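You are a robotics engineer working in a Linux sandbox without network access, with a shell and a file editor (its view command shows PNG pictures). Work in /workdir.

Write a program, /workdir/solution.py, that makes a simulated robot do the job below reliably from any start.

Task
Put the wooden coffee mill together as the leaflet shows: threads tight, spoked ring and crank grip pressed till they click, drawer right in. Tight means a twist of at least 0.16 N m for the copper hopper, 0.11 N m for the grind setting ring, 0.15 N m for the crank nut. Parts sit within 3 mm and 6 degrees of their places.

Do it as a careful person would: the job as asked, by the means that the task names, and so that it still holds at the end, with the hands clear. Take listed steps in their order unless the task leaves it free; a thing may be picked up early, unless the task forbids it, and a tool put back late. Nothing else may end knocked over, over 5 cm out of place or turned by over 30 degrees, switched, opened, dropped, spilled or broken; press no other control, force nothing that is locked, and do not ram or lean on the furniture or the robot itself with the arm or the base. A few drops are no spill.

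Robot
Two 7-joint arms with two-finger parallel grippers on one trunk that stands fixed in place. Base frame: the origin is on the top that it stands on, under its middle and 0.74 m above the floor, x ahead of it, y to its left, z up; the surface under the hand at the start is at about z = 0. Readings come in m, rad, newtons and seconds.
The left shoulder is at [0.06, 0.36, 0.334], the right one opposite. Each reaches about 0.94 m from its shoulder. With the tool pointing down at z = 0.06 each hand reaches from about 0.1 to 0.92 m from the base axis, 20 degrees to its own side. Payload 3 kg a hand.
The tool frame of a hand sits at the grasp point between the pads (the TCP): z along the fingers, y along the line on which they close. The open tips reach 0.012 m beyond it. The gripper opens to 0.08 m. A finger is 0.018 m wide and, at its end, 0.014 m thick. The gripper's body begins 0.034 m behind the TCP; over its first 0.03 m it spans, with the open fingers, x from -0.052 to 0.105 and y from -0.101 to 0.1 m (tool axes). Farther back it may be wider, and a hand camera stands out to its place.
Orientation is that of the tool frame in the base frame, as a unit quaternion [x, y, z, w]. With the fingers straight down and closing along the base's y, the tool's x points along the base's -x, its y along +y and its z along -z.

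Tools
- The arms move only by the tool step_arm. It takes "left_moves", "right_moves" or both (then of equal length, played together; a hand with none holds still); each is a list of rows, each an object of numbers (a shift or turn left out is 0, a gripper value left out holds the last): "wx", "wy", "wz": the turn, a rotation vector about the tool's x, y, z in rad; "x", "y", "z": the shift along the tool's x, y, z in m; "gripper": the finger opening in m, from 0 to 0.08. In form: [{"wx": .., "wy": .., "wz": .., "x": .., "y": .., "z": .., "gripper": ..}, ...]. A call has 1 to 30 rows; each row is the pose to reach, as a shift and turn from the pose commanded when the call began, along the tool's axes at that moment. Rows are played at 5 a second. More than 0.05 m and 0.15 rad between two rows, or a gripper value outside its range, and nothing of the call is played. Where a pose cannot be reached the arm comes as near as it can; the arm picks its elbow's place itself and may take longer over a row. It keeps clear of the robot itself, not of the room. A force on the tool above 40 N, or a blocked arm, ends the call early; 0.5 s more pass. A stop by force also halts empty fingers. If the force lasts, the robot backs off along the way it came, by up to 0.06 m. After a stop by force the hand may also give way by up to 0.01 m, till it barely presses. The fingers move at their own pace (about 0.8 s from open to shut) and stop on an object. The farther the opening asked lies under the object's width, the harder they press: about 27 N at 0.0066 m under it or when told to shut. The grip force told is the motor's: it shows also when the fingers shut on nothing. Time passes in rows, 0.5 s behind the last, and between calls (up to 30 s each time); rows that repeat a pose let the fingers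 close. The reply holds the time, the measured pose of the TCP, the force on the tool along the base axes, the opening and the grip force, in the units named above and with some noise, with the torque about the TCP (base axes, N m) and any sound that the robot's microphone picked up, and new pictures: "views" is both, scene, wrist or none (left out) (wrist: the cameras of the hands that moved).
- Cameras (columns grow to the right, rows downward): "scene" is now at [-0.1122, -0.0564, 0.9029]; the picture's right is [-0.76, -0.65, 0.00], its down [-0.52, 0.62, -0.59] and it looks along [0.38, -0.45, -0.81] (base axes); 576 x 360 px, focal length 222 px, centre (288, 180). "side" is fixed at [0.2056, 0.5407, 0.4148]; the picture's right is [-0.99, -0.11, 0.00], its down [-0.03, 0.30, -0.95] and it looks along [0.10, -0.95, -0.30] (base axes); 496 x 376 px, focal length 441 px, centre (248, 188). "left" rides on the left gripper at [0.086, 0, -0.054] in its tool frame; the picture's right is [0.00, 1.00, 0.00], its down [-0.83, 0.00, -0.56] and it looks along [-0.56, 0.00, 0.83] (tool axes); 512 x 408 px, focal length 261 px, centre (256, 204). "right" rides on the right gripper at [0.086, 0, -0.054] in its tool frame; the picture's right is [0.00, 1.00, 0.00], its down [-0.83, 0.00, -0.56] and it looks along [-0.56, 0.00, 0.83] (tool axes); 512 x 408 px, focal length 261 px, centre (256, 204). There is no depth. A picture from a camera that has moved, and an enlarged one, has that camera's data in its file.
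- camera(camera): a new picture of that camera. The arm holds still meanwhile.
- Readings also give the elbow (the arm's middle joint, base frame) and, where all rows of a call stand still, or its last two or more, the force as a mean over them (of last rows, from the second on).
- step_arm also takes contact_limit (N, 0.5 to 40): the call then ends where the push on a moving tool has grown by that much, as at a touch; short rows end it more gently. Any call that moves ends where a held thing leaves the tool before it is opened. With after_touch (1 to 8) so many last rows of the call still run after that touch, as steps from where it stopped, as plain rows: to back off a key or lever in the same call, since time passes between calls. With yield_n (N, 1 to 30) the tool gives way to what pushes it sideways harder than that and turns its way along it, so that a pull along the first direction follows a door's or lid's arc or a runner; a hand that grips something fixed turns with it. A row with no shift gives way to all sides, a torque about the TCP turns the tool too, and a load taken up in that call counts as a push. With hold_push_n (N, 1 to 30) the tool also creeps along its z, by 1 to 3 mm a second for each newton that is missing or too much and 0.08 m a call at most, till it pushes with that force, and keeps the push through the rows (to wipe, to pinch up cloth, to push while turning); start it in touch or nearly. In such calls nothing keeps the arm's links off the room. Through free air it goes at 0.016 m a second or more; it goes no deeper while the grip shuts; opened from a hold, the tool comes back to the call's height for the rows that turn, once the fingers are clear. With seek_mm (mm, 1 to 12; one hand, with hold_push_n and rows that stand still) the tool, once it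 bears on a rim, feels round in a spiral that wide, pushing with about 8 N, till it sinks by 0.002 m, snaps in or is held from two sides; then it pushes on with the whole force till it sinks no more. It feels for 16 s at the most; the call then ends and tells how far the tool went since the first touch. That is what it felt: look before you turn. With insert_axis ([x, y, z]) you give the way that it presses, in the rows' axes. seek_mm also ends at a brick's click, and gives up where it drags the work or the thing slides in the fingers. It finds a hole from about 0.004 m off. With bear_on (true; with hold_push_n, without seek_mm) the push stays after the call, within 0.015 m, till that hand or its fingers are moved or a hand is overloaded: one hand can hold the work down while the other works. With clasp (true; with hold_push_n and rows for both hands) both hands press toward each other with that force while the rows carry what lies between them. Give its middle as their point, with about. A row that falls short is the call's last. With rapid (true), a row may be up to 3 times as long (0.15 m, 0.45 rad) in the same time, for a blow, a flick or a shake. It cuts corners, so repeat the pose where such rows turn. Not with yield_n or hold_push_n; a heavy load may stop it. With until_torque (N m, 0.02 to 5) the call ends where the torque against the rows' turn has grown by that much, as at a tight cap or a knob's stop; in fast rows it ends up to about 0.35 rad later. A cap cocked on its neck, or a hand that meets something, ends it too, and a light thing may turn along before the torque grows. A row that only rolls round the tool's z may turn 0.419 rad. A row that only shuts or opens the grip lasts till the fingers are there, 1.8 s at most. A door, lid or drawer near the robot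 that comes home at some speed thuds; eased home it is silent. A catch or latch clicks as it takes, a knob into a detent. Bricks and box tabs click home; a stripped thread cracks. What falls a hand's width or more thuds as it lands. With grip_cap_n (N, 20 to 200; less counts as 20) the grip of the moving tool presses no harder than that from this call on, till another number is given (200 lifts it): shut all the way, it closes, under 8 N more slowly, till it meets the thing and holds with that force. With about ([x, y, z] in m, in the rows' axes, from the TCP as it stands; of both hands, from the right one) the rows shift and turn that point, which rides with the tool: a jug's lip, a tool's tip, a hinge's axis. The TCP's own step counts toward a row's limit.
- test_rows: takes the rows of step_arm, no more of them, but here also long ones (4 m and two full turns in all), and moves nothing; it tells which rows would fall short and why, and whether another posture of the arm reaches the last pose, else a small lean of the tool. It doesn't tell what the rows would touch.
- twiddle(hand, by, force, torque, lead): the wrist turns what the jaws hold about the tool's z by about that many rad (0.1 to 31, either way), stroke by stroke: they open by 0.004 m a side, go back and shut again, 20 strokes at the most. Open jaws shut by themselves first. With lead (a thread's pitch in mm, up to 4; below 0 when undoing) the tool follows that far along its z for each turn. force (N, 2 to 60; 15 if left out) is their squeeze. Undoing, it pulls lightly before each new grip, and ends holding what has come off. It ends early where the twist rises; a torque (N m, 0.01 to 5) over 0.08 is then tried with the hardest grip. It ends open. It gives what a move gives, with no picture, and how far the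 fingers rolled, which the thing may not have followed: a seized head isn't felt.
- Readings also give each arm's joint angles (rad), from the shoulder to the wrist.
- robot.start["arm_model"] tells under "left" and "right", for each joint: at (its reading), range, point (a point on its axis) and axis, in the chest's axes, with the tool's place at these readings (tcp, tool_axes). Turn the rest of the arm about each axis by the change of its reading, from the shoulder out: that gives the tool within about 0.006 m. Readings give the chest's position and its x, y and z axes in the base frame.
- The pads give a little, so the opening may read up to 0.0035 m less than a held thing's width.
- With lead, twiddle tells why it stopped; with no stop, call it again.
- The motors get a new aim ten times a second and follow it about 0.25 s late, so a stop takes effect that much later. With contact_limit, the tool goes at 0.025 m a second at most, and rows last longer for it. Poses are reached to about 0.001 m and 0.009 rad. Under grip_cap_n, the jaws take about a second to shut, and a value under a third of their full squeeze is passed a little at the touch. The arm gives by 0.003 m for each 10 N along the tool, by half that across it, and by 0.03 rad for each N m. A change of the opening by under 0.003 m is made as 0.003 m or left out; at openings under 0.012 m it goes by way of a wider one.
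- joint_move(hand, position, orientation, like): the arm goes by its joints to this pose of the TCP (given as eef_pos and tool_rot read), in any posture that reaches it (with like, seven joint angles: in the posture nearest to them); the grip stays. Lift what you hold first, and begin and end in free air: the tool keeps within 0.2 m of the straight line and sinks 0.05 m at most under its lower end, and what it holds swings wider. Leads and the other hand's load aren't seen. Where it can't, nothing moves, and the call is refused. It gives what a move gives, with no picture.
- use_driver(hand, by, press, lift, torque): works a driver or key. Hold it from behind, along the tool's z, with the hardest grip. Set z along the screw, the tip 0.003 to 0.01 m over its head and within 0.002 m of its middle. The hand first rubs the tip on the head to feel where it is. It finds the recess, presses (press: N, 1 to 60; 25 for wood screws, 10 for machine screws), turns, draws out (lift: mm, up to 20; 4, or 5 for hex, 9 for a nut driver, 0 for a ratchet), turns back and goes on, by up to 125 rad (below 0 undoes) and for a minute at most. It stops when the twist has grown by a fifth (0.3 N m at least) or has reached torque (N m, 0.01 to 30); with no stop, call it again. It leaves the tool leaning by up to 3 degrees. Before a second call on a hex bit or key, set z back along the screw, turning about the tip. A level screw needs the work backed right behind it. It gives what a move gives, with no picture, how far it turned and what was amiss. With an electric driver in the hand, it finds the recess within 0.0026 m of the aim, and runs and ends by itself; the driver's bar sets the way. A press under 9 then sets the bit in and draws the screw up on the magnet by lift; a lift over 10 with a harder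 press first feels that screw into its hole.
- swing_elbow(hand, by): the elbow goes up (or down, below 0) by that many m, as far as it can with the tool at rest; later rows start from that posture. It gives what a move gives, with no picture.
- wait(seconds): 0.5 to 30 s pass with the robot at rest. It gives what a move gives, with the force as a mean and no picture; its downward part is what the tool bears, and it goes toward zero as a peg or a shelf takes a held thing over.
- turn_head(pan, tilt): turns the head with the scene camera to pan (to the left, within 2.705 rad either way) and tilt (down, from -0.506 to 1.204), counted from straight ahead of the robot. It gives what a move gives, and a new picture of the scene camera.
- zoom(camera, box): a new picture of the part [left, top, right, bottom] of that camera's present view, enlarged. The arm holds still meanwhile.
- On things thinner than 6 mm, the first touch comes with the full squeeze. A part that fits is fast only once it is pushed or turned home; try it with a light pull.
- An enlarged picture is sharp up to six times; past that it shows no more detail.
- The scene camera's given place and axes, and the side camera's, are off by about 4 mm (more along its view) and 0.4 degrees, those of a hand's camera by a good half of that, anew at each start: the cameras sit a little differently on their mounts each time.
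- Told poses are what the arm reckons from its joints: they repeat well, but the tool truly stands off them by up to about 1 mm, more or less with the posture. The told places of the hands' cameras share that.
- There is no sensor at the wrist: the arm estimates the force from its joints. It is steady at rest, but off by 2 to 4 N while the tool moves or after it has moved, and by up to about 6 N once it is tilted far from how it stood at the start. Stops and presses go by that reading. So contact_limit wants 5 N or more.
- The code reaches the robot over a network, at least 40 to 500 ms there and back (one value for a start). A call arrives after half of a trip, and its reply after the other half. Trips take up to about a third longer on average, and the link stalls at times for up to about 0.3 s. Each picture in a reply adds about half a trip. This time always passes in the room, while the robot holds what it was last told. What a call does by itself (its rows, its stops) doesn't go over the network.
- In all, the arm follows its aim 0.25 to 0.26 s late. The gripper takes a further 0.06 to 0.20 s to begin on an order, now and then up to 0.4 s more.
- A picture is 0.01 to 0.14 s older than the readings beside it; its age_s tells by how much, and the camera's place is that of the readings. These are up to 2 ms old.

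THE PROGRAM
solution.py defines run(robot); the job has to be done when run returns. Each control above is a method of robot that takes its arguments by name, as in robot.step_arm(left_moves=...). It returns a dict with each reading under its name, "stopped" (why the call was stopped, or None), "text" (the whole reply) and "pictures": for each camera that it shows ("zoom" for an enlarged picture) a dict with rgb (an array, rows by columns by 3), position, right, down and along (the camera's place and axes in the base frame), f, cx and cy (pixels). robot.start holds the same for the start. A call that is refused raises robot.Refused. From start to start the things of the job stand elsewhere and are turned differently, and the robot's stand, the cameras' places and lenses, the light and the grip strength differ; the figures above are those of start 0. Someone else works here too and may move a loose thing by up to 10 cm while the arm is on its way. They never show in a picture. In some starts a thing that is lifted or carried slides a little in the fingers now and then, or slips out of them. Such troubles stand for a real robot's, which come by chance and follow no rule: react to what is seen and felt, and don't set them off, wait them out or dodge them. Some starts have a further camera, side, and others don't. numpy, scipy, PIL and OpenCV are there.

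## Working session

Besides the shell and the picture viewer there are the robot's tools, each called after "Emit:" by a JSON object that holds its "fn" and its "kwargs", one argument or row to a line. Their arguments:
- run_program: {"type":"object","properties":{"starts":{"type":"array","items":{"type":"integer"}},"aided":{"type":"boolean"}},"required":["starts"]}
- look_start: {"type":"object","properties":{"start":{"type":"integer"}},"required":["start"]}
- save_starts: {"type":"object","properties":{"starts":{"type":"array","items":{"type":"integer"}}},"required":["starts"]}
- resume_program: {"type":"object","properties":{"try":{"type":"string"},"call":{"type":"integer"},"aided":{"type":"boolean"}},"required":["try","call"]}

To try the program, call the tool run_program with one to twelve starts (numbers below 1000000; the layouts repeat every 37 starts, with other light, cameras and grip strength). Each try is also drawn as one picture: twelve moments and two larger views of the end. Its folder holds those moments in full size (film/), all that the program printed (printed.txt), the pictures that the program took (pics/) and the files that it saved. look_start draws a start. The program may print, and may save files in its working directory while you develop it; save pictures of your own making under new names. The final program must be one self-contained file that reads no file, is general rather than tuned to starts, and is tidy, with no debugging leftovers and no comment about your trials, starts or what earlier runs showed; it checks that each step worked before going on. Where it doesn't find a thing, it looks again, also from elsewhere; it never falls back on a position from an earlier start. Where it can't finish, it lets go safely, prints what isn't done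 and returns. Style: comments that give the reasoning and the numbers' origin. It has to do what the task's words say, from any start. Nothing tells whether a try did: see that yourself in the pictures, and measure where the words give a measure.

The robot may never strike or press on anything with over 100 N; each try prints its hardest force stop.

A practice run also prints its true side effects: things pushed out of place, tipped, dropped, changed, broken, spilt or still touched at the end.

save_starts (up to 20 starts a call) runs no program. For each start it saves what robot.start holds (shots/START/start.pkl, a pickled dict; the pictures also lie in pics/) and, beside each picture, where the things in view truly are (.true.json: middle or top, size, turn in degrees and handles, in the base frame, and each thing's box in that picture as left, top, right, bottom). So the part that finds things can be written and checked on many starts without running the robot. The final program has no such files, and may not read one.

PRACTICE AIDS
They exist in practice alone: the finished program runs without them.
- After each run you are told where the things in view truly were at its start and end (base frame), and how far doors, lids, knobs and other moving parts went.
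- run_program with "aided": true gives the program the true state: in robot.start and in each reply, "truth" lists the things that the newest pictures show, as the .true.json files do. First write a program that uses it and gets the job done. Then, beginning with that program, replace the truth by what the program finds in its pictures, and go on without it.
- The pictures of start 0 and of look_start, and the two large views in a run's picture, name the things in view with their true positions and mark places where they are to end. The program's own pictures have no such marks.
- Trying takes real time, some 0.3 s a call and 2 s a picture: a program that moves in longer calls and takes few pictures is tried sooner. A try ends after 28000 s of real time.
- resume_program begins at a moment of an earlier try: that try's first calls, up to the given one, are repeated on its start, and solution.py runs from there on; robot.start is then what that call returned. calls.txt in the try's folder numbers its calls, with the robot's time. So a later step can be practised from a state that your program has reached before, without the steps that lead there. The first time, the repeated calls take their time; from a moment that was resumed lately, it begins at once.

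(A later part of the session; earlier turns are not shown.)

```bash
cd /workdir; cat dev/build.sh dev/x10.py dev/hooks.py dev/s.sh
```

```text
#!/bin/sh
# build.sh            -> final program;  build.sh FILE... -> development build with hooks and the given files
cd /workdir
if [ $# -eq 0 ]; then cat dev/src/*.py > solution.py; else cat dev/src/*.py dev/hooks.py "$@" > solution.py; fi
python3 -m py_compile solution.py && rm -rf __pycache__
# unaided whole job with logging
def brief(t): return '%s %s y%.0f t%.0f'%(t.model.name.split()[-1][:6],(t.middle[:2]*1e3).round(0),yaw_of(t.frame)/DEG,tilt_of(t.frame)/DEG)
def quiet(f):
    def g(*a,**k):
        q=getattr(DEV,'quiet',0); DEV.quiet=1; DEV.shares=[]
        try: return f(*a,**k)
        finally: DEV.quiet=q
    return g
_fi=quiet(Finder.find_in)
def find_in(s,scan,thing,viewer):
    f,m=_fi(s,scan,thing,viewer); DEV.found.append('%s %.2f'%(thing.model.name.split()[-1][:5],m)+(' t%.0f'%(tilt_of(f)/DEG) if f is not None and tilt_of(f)>.3 else '')); DEV.items+=[(thing.model,f)]*bool(f is not None and m>.5); return f,m
Finder.find_in=find_in
_si=Finder.search_in
def search_in(s,P,viewer=None):
    DEV.found=[]; DEV.items=[]; t=time.time(); sc=_si(s,P,viewer); overlay(P,DEV.items,'scan')
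    say('scan fit%03d'%DEV.pic,viewer and viewer.side,' '.join(DEV.found),'| missing',[str(t) for t in s.missing()],'%.0fs'%(time.time()-t)); return sc
Finder.search_in=search_in
_sv=Finder.survey
def survey(s):
    _sv(s); say('SURVEY tape %.3f head error'%s.cell.tape,s.cell.head_error*1e3,'; '.join(brief(t) for t in s.cell.standing()))
Finder.survey=survey
_sq=Job.see_square
def see_square(s):
    P,f=_sq(s); overlay(P,[(SQUARE,f)],'square'); say('square %.1f'%(wrap(yaw_of(f),np.pi/2)/DEG),'pic',DEV.pic)
Job.see_square=see_square
_sg=Job.see_guide
def see_guide(s,a):
    d=_sg(s,a); d.any() and say('  guide',d*1e3); return d
Job.see_guide=see_guide
_gap=Job.see_gap
def see_gap(s,t,*a):
    g=_gap(s,t,*a); say('GAP',t,'%.1f'%(g*1e3)); return g
Job.see_gap=see_gap
_lo=Job.lower_on
def lower_on(s,t):
    a=_lo(s,t); say('  landed',t,s.foot(a)*1e3); return a
Job.lower_on=lower_on
_ps=Job.persist
def persist(s,step,*a):
    if step!=s.close_catches or s.cell.open_catches: say('=====',step.__name__,*a,'t %.0f'%s.cell.reply['t'],'real %.0f'%(time.time()-DEV.t0))
    return _ps(s,step,*a)
Job.persist=persist
_fh=Job.free_hands
def free_hands(s):
    s.cell.call('camera',camera='scene')
    for a in s.cell.arms:
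        if abs(a.joints-REST).max()>.1: s.cell.call('camera',camera=a.side)
    _fh(s)
Job.free_hands=free_hands
def run(robot):
    DEV.verbose=False
    try: Job(Cell(robot)).run()
    except Exception: traceback.print_exc(file=__import__('sys').stdout,limit=-3)
    say('END real %.0f'%(time.time()-DEV.t0)); print('.'*1400)


# ======================= development hooks (not part of the final program) =======================
import pickle,time,traceback,os
np.set_printoptions(precision=2,suppress=True,linewidth=170)
SHORT={'wooden coffee mill':MILL,'grounds drawer':DRAWER,'ring burr':BURR,'burr shaft':SHAFT,'bronze bush':BUSH,'crank spacer':SPACER,'mill crank':CRANK,'copper hopper':HOPPER,'spoked bearing ring':SPOKED,'grind setting ring':SETTING,'crank nut':NUT,'crank grip':GRIP,'shaft holder':HOLDER,'leaflet':'leaflet'}
DEV=SimpleNamespace(n=0,pic=0,truth={},verbose=True,t0=time.time())
def true_frame(m,t):
    f=upright(*t['centre'],t['yaw']*DEG)
    return f@pose(-m.middle*np.array([not m.round,not m.round,1]))
def note_truth(r):
    for t in r.get('truth') or []:
        if t['name']=='mesh filter': DEV.filter=t['centre']
        m=SHORT.get(t['name'])
        if m is None or (m=='leaflet' and t['centre'][1]>0.05): continue
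        DEV.truth[m]=t
def say(*a): print(f'[{DEV.n}]',*a,flush=True)
def extra_text(r):
    keep=[l for l in r['text'].split('\n') if l and not l.startswith(('stops so far','left joints allow','right joints allow','t:','left_','right_','chest','head pan','truth','picture','Picture'))]
    return ' / '.join(keep).replace('the force on the tool changed by as much as was asked; the commanded pose now lies on the row\'s line, as far along as the tool got','touch')[:420]
_call=Cell.call
def call(self,name,**kw):
    try: r=_call(self,name,**kw)
    except self.robot.Refused as e:
        raise
    DEV.n+=1; note_truth(r)
    side=kw.get('hand') or('left' if 'left_moves' in kw else 'right')
    opts={k:v for k,v in kw.items() if not k.endswith('_moves') and k not in('hand','position','orientation','like')}
    if name in('zoom','camera'): return r
    x=extra_text(r)
    if x or r['stopped'] or(DEV.verbose and opts):
        say(name,side[0],opts,np.array(r[side+'_eef_pos'])*1e3,'F',r[side+'_wrist_force'],'T',r[side+'_wrist_torque'],'w %.1f'%(r[side+'_width']*1e3),'|',x)
    return r
Cell.call=call
def overlay(P,items,tag):
    im=P.rgb[:,:,::-1].copy()
    for model,frame in items:
        own,n=P.outline(model,frame)
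        for u in P.project(carry(frame,own)): cv2.circle(im,(int((u[0]-.5)*16),int((u[1]-.5)*16)),12,(255,255,0),-1,cv2.LINE_AA,4)
    im=np.ascontiguousarray(im[::-1,::-1] if P.tool is not None else im); cv2.putText(im,tag,(4,400),0,.5,(0,255,255),1,cv2.LINE_AA)
    DEV.pic+=1; cv2.imwrite(f'fit{DEV.pic:03d}_c{DEV.n}.jpg',im)
    pickle.dump(dict(rgb=P.rgb,f=P.focal,cx=P.centre[0],cy=P.centre[1],camera=P.camera,tool=P.tool,items=[(m.name,f) for m,f in items],fingers=[f for _,f in P.fingers]),open(f'fit{DEV.pic:03d}.pkl','wb'))
_fit=fit
def fit(P,model,frame,*a,**k):
    f,share=_fit(P,model,frame,*a,**k)
    if getattr(DEV,'quiet',0): DEV.last=P; DEV.shares.append(round(share,2)); return f,share
    overlay(P,[(model,f)],f'{model.name} {share:.2f}')
    say(f'  fit{DEV.pic:03d}',model.name,'at',f[:3,3]*1e3,'yaw %.1f tilt %.1f share %.2f'%(yaw_of(f)/DEG,tilt_of(f)/DEG,share))
    return f,share
_cal=Cell.calibrate
def calibrate(self,arm):
    s=_cal(self,arm); e=self.mount_error[arm]; say('calibrated',arm.side,e[:3,3]*1e3,rotvec_of(e[:3,:3])*1e3,'share %.2f'%s)
Cell.calibrate=calibrate
_see=Hands.see_load
def see_load(self,arm,*a,**k):
    b=arm.in_hand; DEV.quiet=1; DEV.shares=[]
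    try: _see(self,arm,*a,**k)
    finally:
        DEV.quiet=0; d=arm.in_hand@inverse(b)
        if DEV.shares: overlay(DEV.last,[(arm.load.model,DEV.last.tool@arm.in_hand)],str(DEV.shares))
        say(f'  fit{DEV.pic:03d} in hand moved',(arm.in_hand-b)[:3,3]*1e3,rotvec_of(d[:3,:3])/DEG,DEV.shares)
Hands.see_load=see_load
_plan=Planner.plan
def describe(g): return g and '%s cost %.1f+%.1f w%.0f pitch %.0f in way %s'%(g.arm.side,g.cost,g.use.cost,g.hold.width*1e3,np.arcsin(g.hold.tool[2,0])/DEG,[str(t) for t in g.in_way+g.use.in_way])
def plan(self,thing,*a,**k):
    t=time.time();p=_plan(self,thing,*a,**k)
    say('plan',thing,describe(p[0]),'uses',[(u.arm.side[0],round(float(u.cost),1)) for u in p[1][:3]],'%.1fs'%(time.time()-t)); return p
Planner.plan=plan
_pm=Planner.plan_move
def plan_move(self,thing,*a,**k):
    t=time.time();p=_pm(self,thing,*a,**k)
    say('  move',thing,describe(p),thing.frame[:2,3],'->',p and p.use.tools[-1][:2,3],'%.1fs'%(time.time()-t)); return p
Planner.plan_move=plan_move
def from_truth(cell,line):
    note_truth(cell.robot.start); fx,fy=getattr(DEV,'filter',(.44,line+.083))[:2]; I=pose((fx-.44,0,0)); L=fy-.083; cell.wall=L-.71; cell.tape=L
    for m,t in DEV.truth.items():
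        if m!='leaflet':
            cell.things[m].frame=true_frame(m,t)
            if m is not SHAFT: cell.things[m].frame[2,3]=0
            if t['tilt']>30 and m.round: cell.things[m].frame=upright(*t['centre'][:2],0,(t['yaw']+33)*DEG)@m.resting(turn(1,t['tilt']*DEG))
    b=[box_block(I,(-1,1.5),(-2,L-.71),(-1,2)),box_block(I,(.73,2),(-2,2),(-1,2)),box_block(I,(.25,.5),(L+.025,L+.9),(0,.075)),box_block(I,(.15,.8),(L+.18,L+.9),(0,.075)),box_block(I,(.4,.8),(L+.2,L+.9),(0,.16)),round_block(np.eye(4),.055,(0,.2)),box_block(np.eye(4),(-.2,.02),(-.05,.05),(0,1))]
    for y in(-.36,.36): b+=[round_block(pose((.06,y,0)),.075,(0,.27)),box_block(pose((.06,y,0)),(-.16,.05),(-.095,.095),(0,.1))]
    t=DEV.truth['leaflet']
    for f in(upright(.184+fx,L+.268,0,-np.pi/2),upright(*t['centre'][:2],0,t['yaw']*DEG)):
        b.append(box_block(f@pose((0,-.0965,0),turn(0,-.52)),(-.21,.21),(0,.2),(-.02,.31)))
    cell.fixtures=b
def tr(*ms):
    for m in ms: t=DEV.truth.get(m); say('  truth',m.name,t and(t['centre'],t['yaw'],t['tilt'],t['foot_top_z']))
def save_state(cell,name):
    pickle.dump(dict(frames={m.name:t.frame for m,t in cell.things.items()},fitted={t.model.name:f for t,f in cell.fitted.items()},err={a.side:e for a,e in cell.mount_error.items()},fix=cell.fixtures,wall=cell.wall,
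        mount={a.side:m for a,m in cell.mount.items()},start=dict(cell.robot.start,truth=None,pictures={k:dict(p,rgb=p['rgb'].shape) for k,p in cell.robot.start['pictures'].items()}),n=DEV.n,load={a.side:(a.load and a.load.model.name,a.in_hand,a.hold and (a.hold.tool,a.hold.width)) for a in cell.arms}),open(name+'.state','wb')); say('saved',name)
class Resumed:
    def __init__(s,robot,start): s.r=robot; s.start=dict(start,**{k:v for k,v in robot.start.items() if k not in('pictures','arm_model')})
    def __getattr__(s,n): return getattr(s.r,n)
def restore(robot):
    import base64,zlib
    st,start=pickle.loads(zlib.decompress(base64.b64decode(STATE)))
    for p in start['pictures'].values(): p['rgb']=np.zeros(p['rgb'],np.uint8)
    c=Cell(Resumed(robot,start)); by={m.name:t for m,t in c.things.items()}
    for n,f in st['frames'].items(): by[n].frame=f
    c.fitted={by[n]:f for n,f in st['fitted'].items()}; c.fixtures=st['fix']; c.wall=st['wall']; c.tape=c.wall+.71; DEV.n=st['n']
    for k,v in st.get('more',{}).items(): setattr(c,k,v)
    for a in c.arms:
        c.mount[a]=st['mount'][a.side]
        if a.side in st['err']: c.mount_error[a]=st['err'][a.side]
        n,a.in_hand,h=st['load'][a.side]
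        if n: a.load=by[n]; a.hold=Hold(*h)
    note_truth(robot.start)
    return c
def show(a,tag=''):
    r=a.cell.reply;s=a.side;say(tag,a.tool[:3,3]*1e3,'yaw %.1f'%(yaw_of(a.tool)/DEG),'F',r[s+'_wrist_force'],'T',r[s+'_wrist_torque'],'w %.1f'%(a.width*1e3))
#!/bin/sh
# short summary of a try: s.sh RUN_startN
f=/workdir/runs/$1/printed.txt
grep -v '^\.\.\.\.' $f | grep -E "${2:-Trouble|Giving|Traceback|Error|=====|GAP|scan fit|heard|together|END|force on|blocked}" | sed -E 's/ +/ /g; s/\{[^}]*\}//; s/ T \[[^]]*\]//' | cut -c1-${3:-170}
```

```bash
cd /workdir; cat dev/src/70_job.py
```

```text
# --------------------------------------------------------------------------------------
# The job, in the leaflet's order. Places are given on the mill.
# --------------------------------------------------------------------------------------
SEATS = {model: pose(np.array(place) * MM) for model, place in {
    DRAWER: (0, -20, 10), BURR: (0, 0, 70), SHAFT: (0, 0, 58), HOPPER: (0, 0, 70), SPOKED: (0, 0, 120),
    BUSH: (0, 0, 124.8), SETTING: (0, 0, 132), SPACER: (0, 0, 152), CRANK: (0, 0, 161),
    NUT: (0, 0, 171), GRIP: (72, 0, 171)}.items()}
# How far over its seat a part first meets something that guides it, and how far over it the
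# part then comes to rest, on the start of its thread or on its catch (mm).
ENTRY = {BURR: 10, SHAFT: 12, HOPPER: 10, SPOKED: 5, BUSH: 47, SETTING: 8, SPACER: 20, CRANK: 22, NUT: 12, GRIP: 13}
RESTS = {HOPPER: 4.5, SPOKED: 1.6, SETTING: 4.5, NUT: 5.5, GRIP: 2}
PITCH = {HOPPER: 1.5 * MM, SETTING: 1.5 * MM, NUT: 0.8 * MM}
SEATED = 2 * MM      # the task allows 3; a picture tells a gap to about 1
STROKE, LAST_TURN = 2.0, 0.25        # rad
# Offsets (mm) for the tries after each look: along the camera's view, which is less sure, and across it.
PECKS = [[(0, 0), (0, 0)], [(0, 0), (0.9, 0), (-0.9, 0)], [(0, 0), (0, 0.8), (0, -0.8), (1.7, 0), (-1.7, 0)],
         [(0, 0), (0.9, 0.8), (-0.9, -0.8), (0.9, -0.8), (-0.9, 0.8)], [(0, 0), (2.5, 0), (-2.5, 0)],
         [(0, 0), (0, 1.6), (0, -1.6)]]
ATTEMPTS = 7
DROOP = swung(np.eye(4), np.array([0.009, 0, 0]), (0, 7 * DEG, 0))    # the crank, till its nut is tight


class Job(Finder):
    def on_mill(self, x, y, z):
        return carry(self.cell.mill.frame, np.array([x, y, z]) * MM)

    def foot(self, arm):
        """Where the load's origin is on the mill."""
        return (inverse(self.cell.mill.frame) @ arm.tool @ arm.in_hand)[:3, 3]

    def note_fitted(self, thing, on_mill):
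        self.cell.fitted[thing] = on_mill
        self.cell.set_mill(self.cell.mill.frame)

    def see_gap(self, thing, arm, axis, reach):
        """Looks how far a part on the mill still is from its seat, along an axis of the mill."""
        cell, model = self.cell, thing.model
        seated = pose(np.where(axis, SEATS[model][:3, 3], cell.fitted[thing][:3, 3]), cell.fitted[thing][:3, :3])
        frame, direction = cell.mill.frame @ seated, cell.mill.frame[:3, :3] @ axis
        picture = cell.look(arm, carry(frame, model.middle), model.size + 0.02)
        cell.screen(picture, [thing], arm)
        start, _ = best_shift(picture, model, shifted(frame, 0.4 * reach * direction), [direction], 0.6 * reach, 0.4 * MM)
        seen, share = fit(picture, model, start, cell.mill.frame, np.r_[np.where(axis, MM, 0.3 * MM), 0, 0, 0], MM)
        if share < GOOD_FIT:
            raise Trouble(f"the {thing} is not seen in its place")
        gap = (seen - frame)[:3, 3] @ direction
        self.note_fitted(thing, shifted(seated, gap * np.array(axis) * (gap > SEATED)))
        return gap

    # ---- drawer ----
    def drawer_ways(self, grasp, mill=None):
        """Down in front of the opening, and in till the fingers are near the mill."""
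        mill = self.cell.mill.frame if mill is None else mill
        return [[mill @ pose(np.array(place) * MM) @ grasp
                 for place in ((0, -116, 90), (0, -116, 11.5), (0, -59, 11.5))]]

    def turn_mill(self):
        """Slides the mill round by its collar where it opens towards something that stays."""
        cell, mill, drawer = self.cell, self.cell.mill, self.cell.things[DRAWER]
        for _ in range(10):
            start, options = mill.frame, []

            def lane(frame):
                mill.frame = frame
                found = cheapest(self.best_way(arm, self.drawer_ways(hold.tool), hold.opening, drawer,
                                               inverse(hold.tool), True)
                                 for arm in cell.arms for hold in HOLDS[DRAWER] if hold.cost < 0.5)
                mill.frame = start
                return found

            if lane(start):
                return
            for yaw in np.array([25, -25, 45, -45, 65, -65, 90, -90]) * DEG:
                for shift in np.array([(0, 0, 0), (-20, 0, 0), (0, 20, 0), (0, -20, 0)]) * MM:
                    end = shifted(start @ upright(0, 0, 0, yaw), shift)
                    use = lane(end)
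                    for arm, hold in itertools.product(cell.arms, HOLDS[MILL]) if use else []:
                        ways = [way_down(start @ hold.tool, LIFT) + way_down(end @ hold.tool, LIFT)[::-1]]
                        way = self.best_way(arm, ways, hold.opening, mill, inverse(hold.tool), True)
                        if way:
                            way.cost += use.cost + 2 * abs(yaw)
                            way.hold, way.in_hand, way.end, way.use = hold, inverse(hold.tool), end, use
                            options.append(way)
                    if options:
                        break
                if options:
                    break
            way = cheapest(options)
            if way is None:
                break
            if way.in_way:
                self.move(way.in_way[0], [way.room, way.use.room])
                continue
            self.take(mill, way)
            way.arm.line(way.end @ way.hold.tool, 0.005)
            self.let_go(way.arm)
            way.arm.rise(LIFT)
            self.see_mill(way.arm)
        raise Trouble("there is no room in front of the mill for the drawer")

    def see_front(self, arms):
        return self.inspect(arms, yaw_of(self.cell.mill.frame) + np.array([90, 65, 115, 40, 140]) * DEG)

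    def start_drawer(self, drawer):
        """Slides the drawer in as far as the fingers can go with it."""
        self.turn_mill()
        grasp = self.prepare(drawer, HOLDS[DRAWER], self.drawer_ways, self.cell.arms)
        arm, back = grasp.arm, (0, DRAWER.high[1], 0)
        self.see_front([arm])       # now, since the drawer in the hand hides the mill
        self.take(drawer, grasp)
        self.bring(arm, self.drawer_ways)
        self.see_load(arm)
        arm.line(self.drawer_ways(inverse(arm.in_hand))[0][1], 0.015)
        arm.line(arm.putting(back, self.on_mill(0, -57, 11.5)))
        if self.feel(arm, arm.putting(back, self.on_mill(0, -2.5, 11.5))) > 5 * MM:
            arm.line(arm.putting(back, self.on_mill(0, -60, 11.5)), 0.01)
            raise Trouble("the drawer caught on its way in")
        self.let_go(arm)
        self.note_fitted(drawer, pose((0, -0.059, 0.010)))
        arm.rise(LIFT)

    def push_drawer(self, drawer):
        """Pushes the knob with shut fingers. The mill slides at 7 N, so this cannot force anything."""
        cell = self.cell

        def ways():
            # The pads' side is 9 mm from the TCP. At 38 mm the tips are level with the knob's middle.
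            out = cell.fitted[drawer][1, 3] + DRAWER.low[1] - 0.02
            home = SEATS[DRAWER][1, 3] + DRAWER.low[1] - 0.009
            return [[cell.mill.frame @ pose(place, hand_rot(side * np.pi / 2, -side * pitch * DEG))
                     for place in ((0, out, 0.11), (0, out, 0.038), (0, home + 2 * MM, 0.038))]
                    for side in (1, -1) for pitch in (0, 10, 20)]

        way = cheapest(self.best_way(arm, ways(), 0, drawer) for arm in cell.arms)
        if way:
            self.see_front([way.arm])
            way = self.best_way(way.arm, ways(), 0, drawer)
        if way is None:
            raise Trouble("no hand reaches the drawer's knob")
        arm = way.arm
        self.go(way)
        arm.fingers(0)
        self.feel(arm, way.tools[1])
        self.feel(arm, way.tools[2], 0.012)
        arm.line(way.tools[1], 0.02)
        arm.rise(LIFT, 0.02)
        self.note_fitted(drawer, SEATS[DRAWER])
        self.check_drawer(drawer)

    def check_drawer(self, drawer):
        arm, _ = self.see_front(self.cell.arms)
        if self.see_gap(drawer, arm, (0, -1, 0), 0.045) > SEATED:
            raise Trouble("the drawer is not right in")

    # ---- parts that go on from above ----
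    def seats(self, model):
        """The poses on the mill that a part may take."""
        if model is CRANK:
            # Any side of the square will do for now that leaves the left free for the stopping hand.
            seats = [upright(0, 0, 0, self.square + k * np.pi / 2) @ SEATS[CRANK] for k in range(4)]
            return [seat for seat in seats if (self.cell.mill.frame @ seat)[1, 0] < 0.3]
        seat = SEATS[model]
        if model is GRIP:
            seat = upright(0, 0, 0, yaw_of(self.cell.fitted[self.cell.things[CRANK]])) @ seat
        return [seat @ upright(0, 0, 0, spin) for spin in YAWS]

    def rise_for(self, model):
        """From how far above its seat a part comes down: from over all that is on the mill."""
        return max(other.frame[2, 3] + other.model.height for other in self.cell.fitted) + 0.012 - SEATS[model][2, 3]

    def work_on(self, model, rise):
        """The ways down to a part's seat; the hopper needs room for a stroke there, too."""
        twist = STROKE if model is HOPPER else 0

        def work(grasp):
            places = [self.cell.mill.frame @ seat for seat in self.seats(model)]
            return [way_down(place @ grasp, rise) + [place @ upright(0, 0, 0, -twist) @ grasp] for place in places]
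        return work

    @staticmethod
    def holds_on(model):
        """twiddle needs the tool along the thread, and only the pads' grooves keep burr and grip upright."""
        return [hold for hold in HOLDS[model] if hold.lean < (1 if model in (BURR, SETTING, NUT, GRIP) else 56) * DEG]

    def arms_for(self, model):
        """Only the left hand has room to lie level at the crank, so the right one turns the nut."""
        return [self.cell.right] if model is NUT else self.cell.arms

    def see_guide(self, arm):
        """How far the shaft's tip or the crank's pin, which takes the load, is from where the mill puts it."""
        cell = self.cell
        if SEATS[arm.load.model][2, 3] < SEATS[BUSH][2, 3]:
            return np.zeros(3)
        guide, tip = (CRANK, (CRANK_LENGTH, 0, 0.015)) if arm.load.model is GRIP else (SHAFT, (0, 0, 0.113))
        guide = cell.things[guide]
        picture = cell.look(arm, carry(guide.frame, tip), 0.035)
        cell.screen(picture, [guide], arm)
        start, _ = best_shift(picture, guide.model, guide.frame, np.eye(3)[:2], 3 * MM, 0.3 * MM)
        frame, share = fit(picture, guide.model, guide.frame, np.eye(4), [MM, MM, 0, 0, 0, 0], 0.6 * MM, start)
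        return (frame - guide.frame)[:3, 3] * (share > GOOD_FIT)

    def lower_on(self, thing):
        """Fetches a part and lowers it till it rests; the hand still holds it then."""
        cell, model = self.cell, thing.model
        rise = self.rise_for(model)
        work = self.work_on(model, rise)
        grasp = self.prepare(thing, self.holds_on(model), work, self.arms_for(model))
        self.take(thing, grasp)
        arm = grasp.arm
        way = self.bring(arm, work)
        planned = inverse(cell.mill.frame) @ way.tools[1] @ arm.in_hand
        rest, taken = SEATS[model][2, 3] + RESTS.get(model, 0) * MM, arm.in_hand
        for offsets, askew in zip(PECKS, np.array([0, 0, 10, -10, 20, -20]) * DEG * (model is CRANK)):
            self.see_load(arm)
            # Heights are known better from the grasp than from the picture, unless the part has slid.
            if abs((arm.tool @ (arm.in_hand - taken))[2, 3]) > 1.5 * MM:
                taken = arm.in_hand
            self.see_mill(arm)
            on_mill = planned @ upright(0, 0, 0, askew)
            seat = shifted(cell.mill.frame @ on_mill, self.see_guide(arm))
            above = shifted(seat @ inverse(arm.in_hand), rise * UP)
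            if tilt_of(inverse(above) @ way.tools[0]) > 4 * DEG and not self.best_way(
                    arm, [way_down(seat @ inverse(arm.in_hand), rise)], arm.hold.opening, thing, arm.in_hand):
                raise Trouble(f"the {thing} has swung round in the fingers")
            arm.line(shifted(above, -5 * MM * UP))
            sideways, stuck = unit(arm.tool[:3, 1] * (1, 1, 0)), None
            # If it lands on a rim, it is lifted a little and tried a millimetre or two aside.
            for forward, aside in np.array(offsets) * MM:
                offset = forward * np.cross(sideways, UP) + aside * sideways
                if stuck and SEATS[BUSH][2, 3] < rest and stuck < rest + (ENTRY[model] - 2) * MM:
                    # It is on the shaft by now, where 5 N from the side lever the spoked ring out.
                    offset = unit(offset) * 0.6 * MM
                aim = np.r_[seat[:2, 3], rest - 3 * MM] + offset
                if stuck:
                    arm.line(arm.putting((0, 0, 0), np.r_[aim[:2], stuck + 2.5 * MM]))
                self.feel(arm, arm.putting((0, 0, 0), aim), 0.1 if stuck else (ENTRY[model] + 7) * MM)
                stuck = (arm.tool @ arm.in_hand)[2, 3]
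                if (arm.tool @ taken)[2, 3] < rest + (2 if model in (SPOKED, SETTING) else 3) * MM:
                    self.note_fitted(thing, on_mill @ DROOP if model is CRANK else on_mill)
                    return arm
            arm.line(above, 0.01)
        raise Trouble(f"the {thing} does not go down to its place")

    def leave(self, arm):
        self.let_go(arm)
        self.cell.set_mill(self.cell.mill.frame)
        arm.rise(0.07, 0.02)

    def take_on_mill(self, thing, twist):
        """Takes hold of a part that is on the mill already, with room to screw it on by an angle."""
        cell, model = self.cell, thing.model

        def ways(hold):
            tools = [thing.frame @ upright(0, 0, 0, spin) @ hold.tool for spin in YAWS]
            return [way_down(tool, 0.06) + [swung(tool, thing.middle, -twist * UP)] for tool in tools]

        for hold in self.holds_on(model):
            way = cheapest(self.best_way(arm, ways(hold), hold.opening, thing) for arm in self.arms_for(model))
            if way:
                arm, on_mill = way.arm, inverse(cell.mill.frame) @ way.tools[1]
                self.go(way)
                arm.fingers(hold.opening)
                self.see_mill(arm)
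                self.close_on(thing, arm, hold, cell.mill.frame @ on_mill)
                return arm
        raise Trouble(f"no hand reaches the {thing} on the mill")

    # ---- threads and catches ----
    def screw_by_strokes(self, arm):
        """Screws the hopper down with the leaning hand, which twiddle cannot do.

        The torque reading drifts as the arm moves, so a stop counts only if the next try
        ends at once, too."""
        axis, first = self.on_mill(0, 0, 100), arm.command

        def at(angle, before):
            sunk = min(PITCH[HOPPER] * (before + angle) / (2 * np.pi), RESTS[HOPPER] * MM)
            return shifted(swung(first, axis, -angle * UP), -sunk * UP)

        for done in np.arange(0, 5 * 2 * np.pi, STROKE):
            angle, last_stop = 0.0, -np.inf
            while angle < STROKE - 0.05:
                step = 0.02 if angle - last_stop < 0.15 else 0.1
                angles = np.arange(angle + step, STROKE + step / 2, step)[:20]
                stopped = arm.play([at(a, done) for a in angles], until_torque=0.3)["stopped"]
                angle = -rotvec_of(arm.tool[:3, :3] @ first[:3, :3].T)[2] if stopped else angles[-1]
                if stopped and angle - last_stop < 0.1:
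                    return
                last_stop = angle if stopped else last_stop
            arm.fingers(arm.hold.opening)
            arm.line(at(0, done + STROKE))
            arm.fingers(0)
        raise Trouble("the hopper does not get tight")

    def twiddle(self, arm, torque):
        """Runs a thread down. A call ends after a minute, and a stop counts only if the next try ends at once."""
        model, rolled = arm.load.model, 0.0
        while rolled < (RESTS[model] * MM / PITCH[model] + 3) * 2 * np.pi:
            reply = self.cell.call("twiddle", hand=arm.side, by=31, force=15, torque=torque, lead=PITCH[model] / MM)
            arm.expect(arm.tool, True)
            rolled += max(reply["fingers rolled"], 2)
            if reply["stopped"] and reply["fingers rolled"] < 1.5:
                break
        # The torque reading is off by as much as the thread needs. A last turn with the hardest grip
        # does not go by it: the pads slip on the nut at 0.3 N m, the spoked ring in the hopper at 0.2.
        arm.fingers(arm.hold.opening)
        arm.line(arm.command @ upright(0, 0, 0, -LAST_TURN))
        arm.fingers(0, grip_cap_n=200)
        arm.play(between(arm.command, arm.command @ upright(0, 0, 0, LAST_TURN), 1, 0.03))

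    def screw_on(self, thing):
        cell, model = self.cell, thing.model
        arm = self.take_on_mill(thing, STROKE * (model is HOPPER)) if thing in cell.fitted else self.lower_on(thing)
        if model is HOPPER:
            self.screw_by_strokes(arm)
        elif model is SETTING:
            self.twiddle(arm, 0.2)
        else:
            self.stop_crank(arm)
            self.twiddle(arm, 0.25)
            arm.other.back_off()
            arm.other.park()
        self.leave(arm)
        if model is NUT:
            self.see_crank(True)
        arm, _ = self.inspect([arm])
        if self.see_gap(thing, arm, (0, 0, 1), 0.008) > SEATED:
            raise Trouble(f"the {thing} is not screwed right down")

    def clicked(self):
        return bool(re.search("snap|click", " ".join(self.cell.sounds)))

    def press(self, arm):
        """Pushes straight down, two millimetres at a time, till the catch is heard."""
        self.cell.sounds.clear()
        for _ in range(20):      # a stretched arm gives by nearly 1 mm for each newton
            stopped = arm.play([shifted(arm.command, -0.5 * MM * k * UP) for k in range(1, 5)])["stopped"]
            if self.clicked():
                return
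            if stopped or arm.reading("wrist_force")[2] > 36:
                break
        raise Trouble("no click was heard")

    def press_ring(self):
        """Presses the spoked ring home with the finger tips, on its hub or on what sits on that."""
        cell = self.cell
        top, opening = next((cell.things[model], opening) for model, opening in
                            ((SETTING, 0.031), (BUSH, 0.012), (SPOKED, 0.015)) if cell.things[model] in cell.fitted)

        def ways():
            tips = carry(top.frame, (0, 0, top.model.height + FINGER_TIP + 5 * MM))
            return [way_down(pose(tips, hand_rot(yaw)), 0.06) for yaw in YAWS]

        way = cheapest(self.best_way(arm, ways(), opening, top) for arm in cell.arms)
        if way is None:
            raise Trouble("no hand gets above the spoked ring")
        arm = way.arm
        self.go(way)
        arm.fingers(OPEN)
        self.see_mill(arm)
        arm.fingers(opening)
        tool = pose(ways()[0][1][:3, 3], way.tools[1][:3, :3])
        arm.line(shifted(tool, 0.045 * UP))
        try:
            self.feel(arm, shifted(tool, -7 * MM * UP), 0.012)
            self.press(arm)
        finally:
            arm.rise(0.06, 0.02)

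    def snap_ring_in(self, ring):
        if ring in self.cell.fitted:
            self.press_ring()
        else:
            arm = self.lower_on(ring)
            self.press(arm)
            self.leave(arm)

    def close_catches(self):
        """Presses home again what was heard to spring open; the sound does not tell which catch it was."""
        cell = self.cell
        with contextlib.suppress(Trouble):
            if cell.open_catches:
                self.press_ring()
        if cell.open_catches and cell.things[GRIP] in cell.fitted:
            self.press_grip(cell.things[GRIP])
        if cell.open_catches:
            raise Trouble("a catch has sprung open")

    # ---- crank ----
    def see_square(self):
        """Looks how the shaft's square stands; the shaft turns freely and has been brushed."""
        cell = self.cell
        arm, _ = self.inspect(cell.arms)
        frame = cell.things[SHAFT].frame @ upright(0, 0, 0, -yaw_of(cell.fitted[cell.things[SHAFT]]))
        picture = cell.look(arm, carry(frame, SQUARE.middle), 0.03)
        cell.screen(picture, [], arm)
        frame, _ = best_turn(picture, SQUARE, frame, frame[:3, 3], np.arange(-45, 45, 3) * DEG, 1.5 * MM, 0.2 * MM)
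        self.square = yaw_of(inverse(cell.mill.frame) @ frame)
        return picture, frame

    def see_crank(self, level):
        """Looks which way the crank points, level or drooping; gives the angle from the leaflet's direction."""
        cell, crank, grip = self.cell, self.cell.things[CRANK], self.cell.things[GRIP]
        self.note_fitted(crank, upright(0, 0, 0, yaw_of(cell.fitted[crank])) @ SEATS[CRANK] @ (np.eye(4) if level else DROOP))
        arm, _ = self.inspect(cell.arms)
        turning = [thing for thing in (crank, grip) if thing in cell.fitted]
        picture = cell.look(arm, self.on_mill(0, 0, 170), 0.18)
        cell.screen(picture, turning, arm)
        model = joined("crank", [(thing.model, inverse(crank.frame) @ thing.frame) for thing in turning])
        axis = self.on_mill(0, 0, 166)
        frame, _ = best_turn(picture, model, crank.frame, axis, np.arange(0, 360, 2.5) * DEG, 0, 2 * MM)
        frame, share = fit(picture, model, frame, pose(axis), [0.5 * MM] * 3 + [1 * DEG, 1 * DEG, 3 * DEG])
        if share < GOOD_FIT:
            raise Trouble("the crank is not seen on the shaft")
        change = upright(0, 0, 0, yaw_of(frame) - yaw_of(crank.frame))
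        for thing in turning:
            self.note_fitted(thing, change @ cell.fitted[thing])
        return yaw_of(cell.fitted[crank])

    def stop_crank(self, arm):
        """Holds the other hand's shut fingers into the crank's circle, level, under the turning hand.

        Without that, shaft and crank go round with the nut."""
        cell, helper = self.cell, arm.other
        crank = cell.things[CRANK].frame[:3, 0]
        ways = []
        for heading, pitch in itertools.product(YAWS, np.array([-90, -100, -80, 90, 100]) * DEG):
            rot = hand_rot(heading, pitch)
            inward = unit(rot[:, 2] * (1, 1, 0))
            if -inward @ crank < np.cos(30 * DEG):
                tool = pose(self.on_mill(0, 0, 163) - CRANK_LENGTH * inward, rot)
                ways.append([shifted(tool, -0.06 * inward), tool])
        sweep = norm(HAND_BALLS[:, :2]) + HAND_BALLS[:, 3]
        cell.fixtures.append(round_block(pose(arm.tool[:3, 3]), sweep.max(), (0.027, 0.15)))
        try:
            way = self.best_way(helper, ways, 0, other_joints=arm.joints)
            if way is None:
                raise Trouble("the other hand does not reach the crank")
            helper.fingers(0)
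            helper.travel(way.posture)
            helper.way_in = way.tools
            self.feel(helper, way.tools[1])
        finally:
            cell.fixtures.pop()

    def aim_crank(self, grip):
        """Turns the crank by its tight nut till it points as in the leaflet."""
        cell = self.cell
        for _ in range(4):
            angle = self.see_crank(True)
            if abs(angle) < 1.2 * DEG:
                return
            arm = self.take_on_mill(cell.things[NUT], angle)
            arm.line(arm.command @ upright(0, 0, 0, angle))
            for thing in (cell.things[CRANK], grip):
                cell.fitted[thing] = upright(0, 0, 0, -angle) @ cell.fitted[thing]
            self.leave(arm)
        raise Trouble("the crank does not point as in the leaflet")

    def press_grip(self, grip):
        """Squeezes grip and crank between the fingers of a level hand.

        A push from above on the crank's end would lever the spoked ring out of its catch."""
        cell, crank = self.cell, self.cell.things[CRANK]
        top = GRIP.height + (CRANK.solids[0].half[2] * 2 + RESTS[GRIP] * MM / 2)
        opening = top + 0.018

        def way_in(rot):
            tool = pose(carry(crank.frame, (CRANK_LENGTH, 0, top / 2)), rot) @ pose((0, 0, -0.003))
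            return [tool @ pose((0, 0, -0.06)), tool]

        rots = [turn(2, yaw_of(crank.frame) + swing * DEG) @ turn(1, -np.pi / 2) @ turn(2, side * np.pi / 2)
                for swing in range(-80, 81, 20) for side in (1, -1)]
        way = cheapest(self.best_way(arm, [way_in(rot) for rot in rots], opening, grip) for arm in cell.arms)
        if way is None:
            raise Trouble("no hand lies level at the crank grip")
        arm = way.arm
        self.go(way)
        arm.fingers(opening)
        self.see_mill(arm)
        tool = way_in(way.tools[1][:3, :3])[1]
        if self.feel(arm, tool) < 2 * MM:
            cell.sounds.clear()
            arm.fingers(0, grip_cap_n=24)
            arm.fingers(opening, grip_cap_n=200)
        arm.line(way.tools[0], 0.015)
        if not self.clicked():
            raise Trouble("the crank grip did not click")

    # ---- the whole job ----
    def put_on(self, thing):
        if thing.model is CRANK:
            self.see_square()
        if thing not in self.cell.fitted:
            self.leave(self.lower_on(thing))

    def steps(self, model):
        """What has to be done with a part. Each step can be taken up again after trouble."""
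        if model in PITCH:
            return [self.screw_on]
        return {DRAWER: [self.start_drawer, self.push_drawer], SPOKED: [self.snap_ring_in],
                GRIP: [self.put_on, self.press_grip]}.get(model, [self.put_on])

    def free_hands(self):
        """Lets go of everything where it is safe, and draws the hands back."""
        for arm in sorted(self.cell.arms, key=lambda arm: arm.load is not None):
            if arm.load in self.cell.fitted:
                self.leave(arm)
            elif arm.load:
                self.put_back(arm)
            arm.back_off()

    def persist(self, step, *arguments):
        """Does a step. After trouble it frees the hands, looks round and tries again."""
        for attempt in range(ATTEMPTS):
            try:
                if attempt:
                    self.free_hands()
                if attempt and step != self.survey:
                    (self.search_table if attempt % 2 else self.survey_again)()
                return step(*arguments)
            except (Trouble, self.cell.robot.Refused) as trouble:
                if attempt == ATTEMPTS - 1:
                    raise Trouble(trouble) from trouble
                print(f"Trouble: {trouble}. Trying again.")

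    def run(self):
        cell, to_do = self.cell, list(SEATS)
        try:
            self.persist(self.survey)
            while to_do:
                for step in self.steps(to_do[0]):
                    self.persist(step, cell.things[to_do[0]])
                    self.persist(self.close_catches)
                to_do.pop(0)
            self.persist(self.aim_crank, cell.things[GRIP])
            self.persist(self.close_catches)
            print("The coffee mill is put together.")
        except Trouble as trouble:
            print(f"Giving up: {trouble}.", "Not done: " + (", ".join(model.name for model in to_do) or "the last checks"))
        for last in (self.free_hands, cell.left.park, cell.right.park):
            with contextlib.suppress(Trouble, cell.robot.Refused):
                last()


def run(robot):
    Job(Cell(robot)).run()
```

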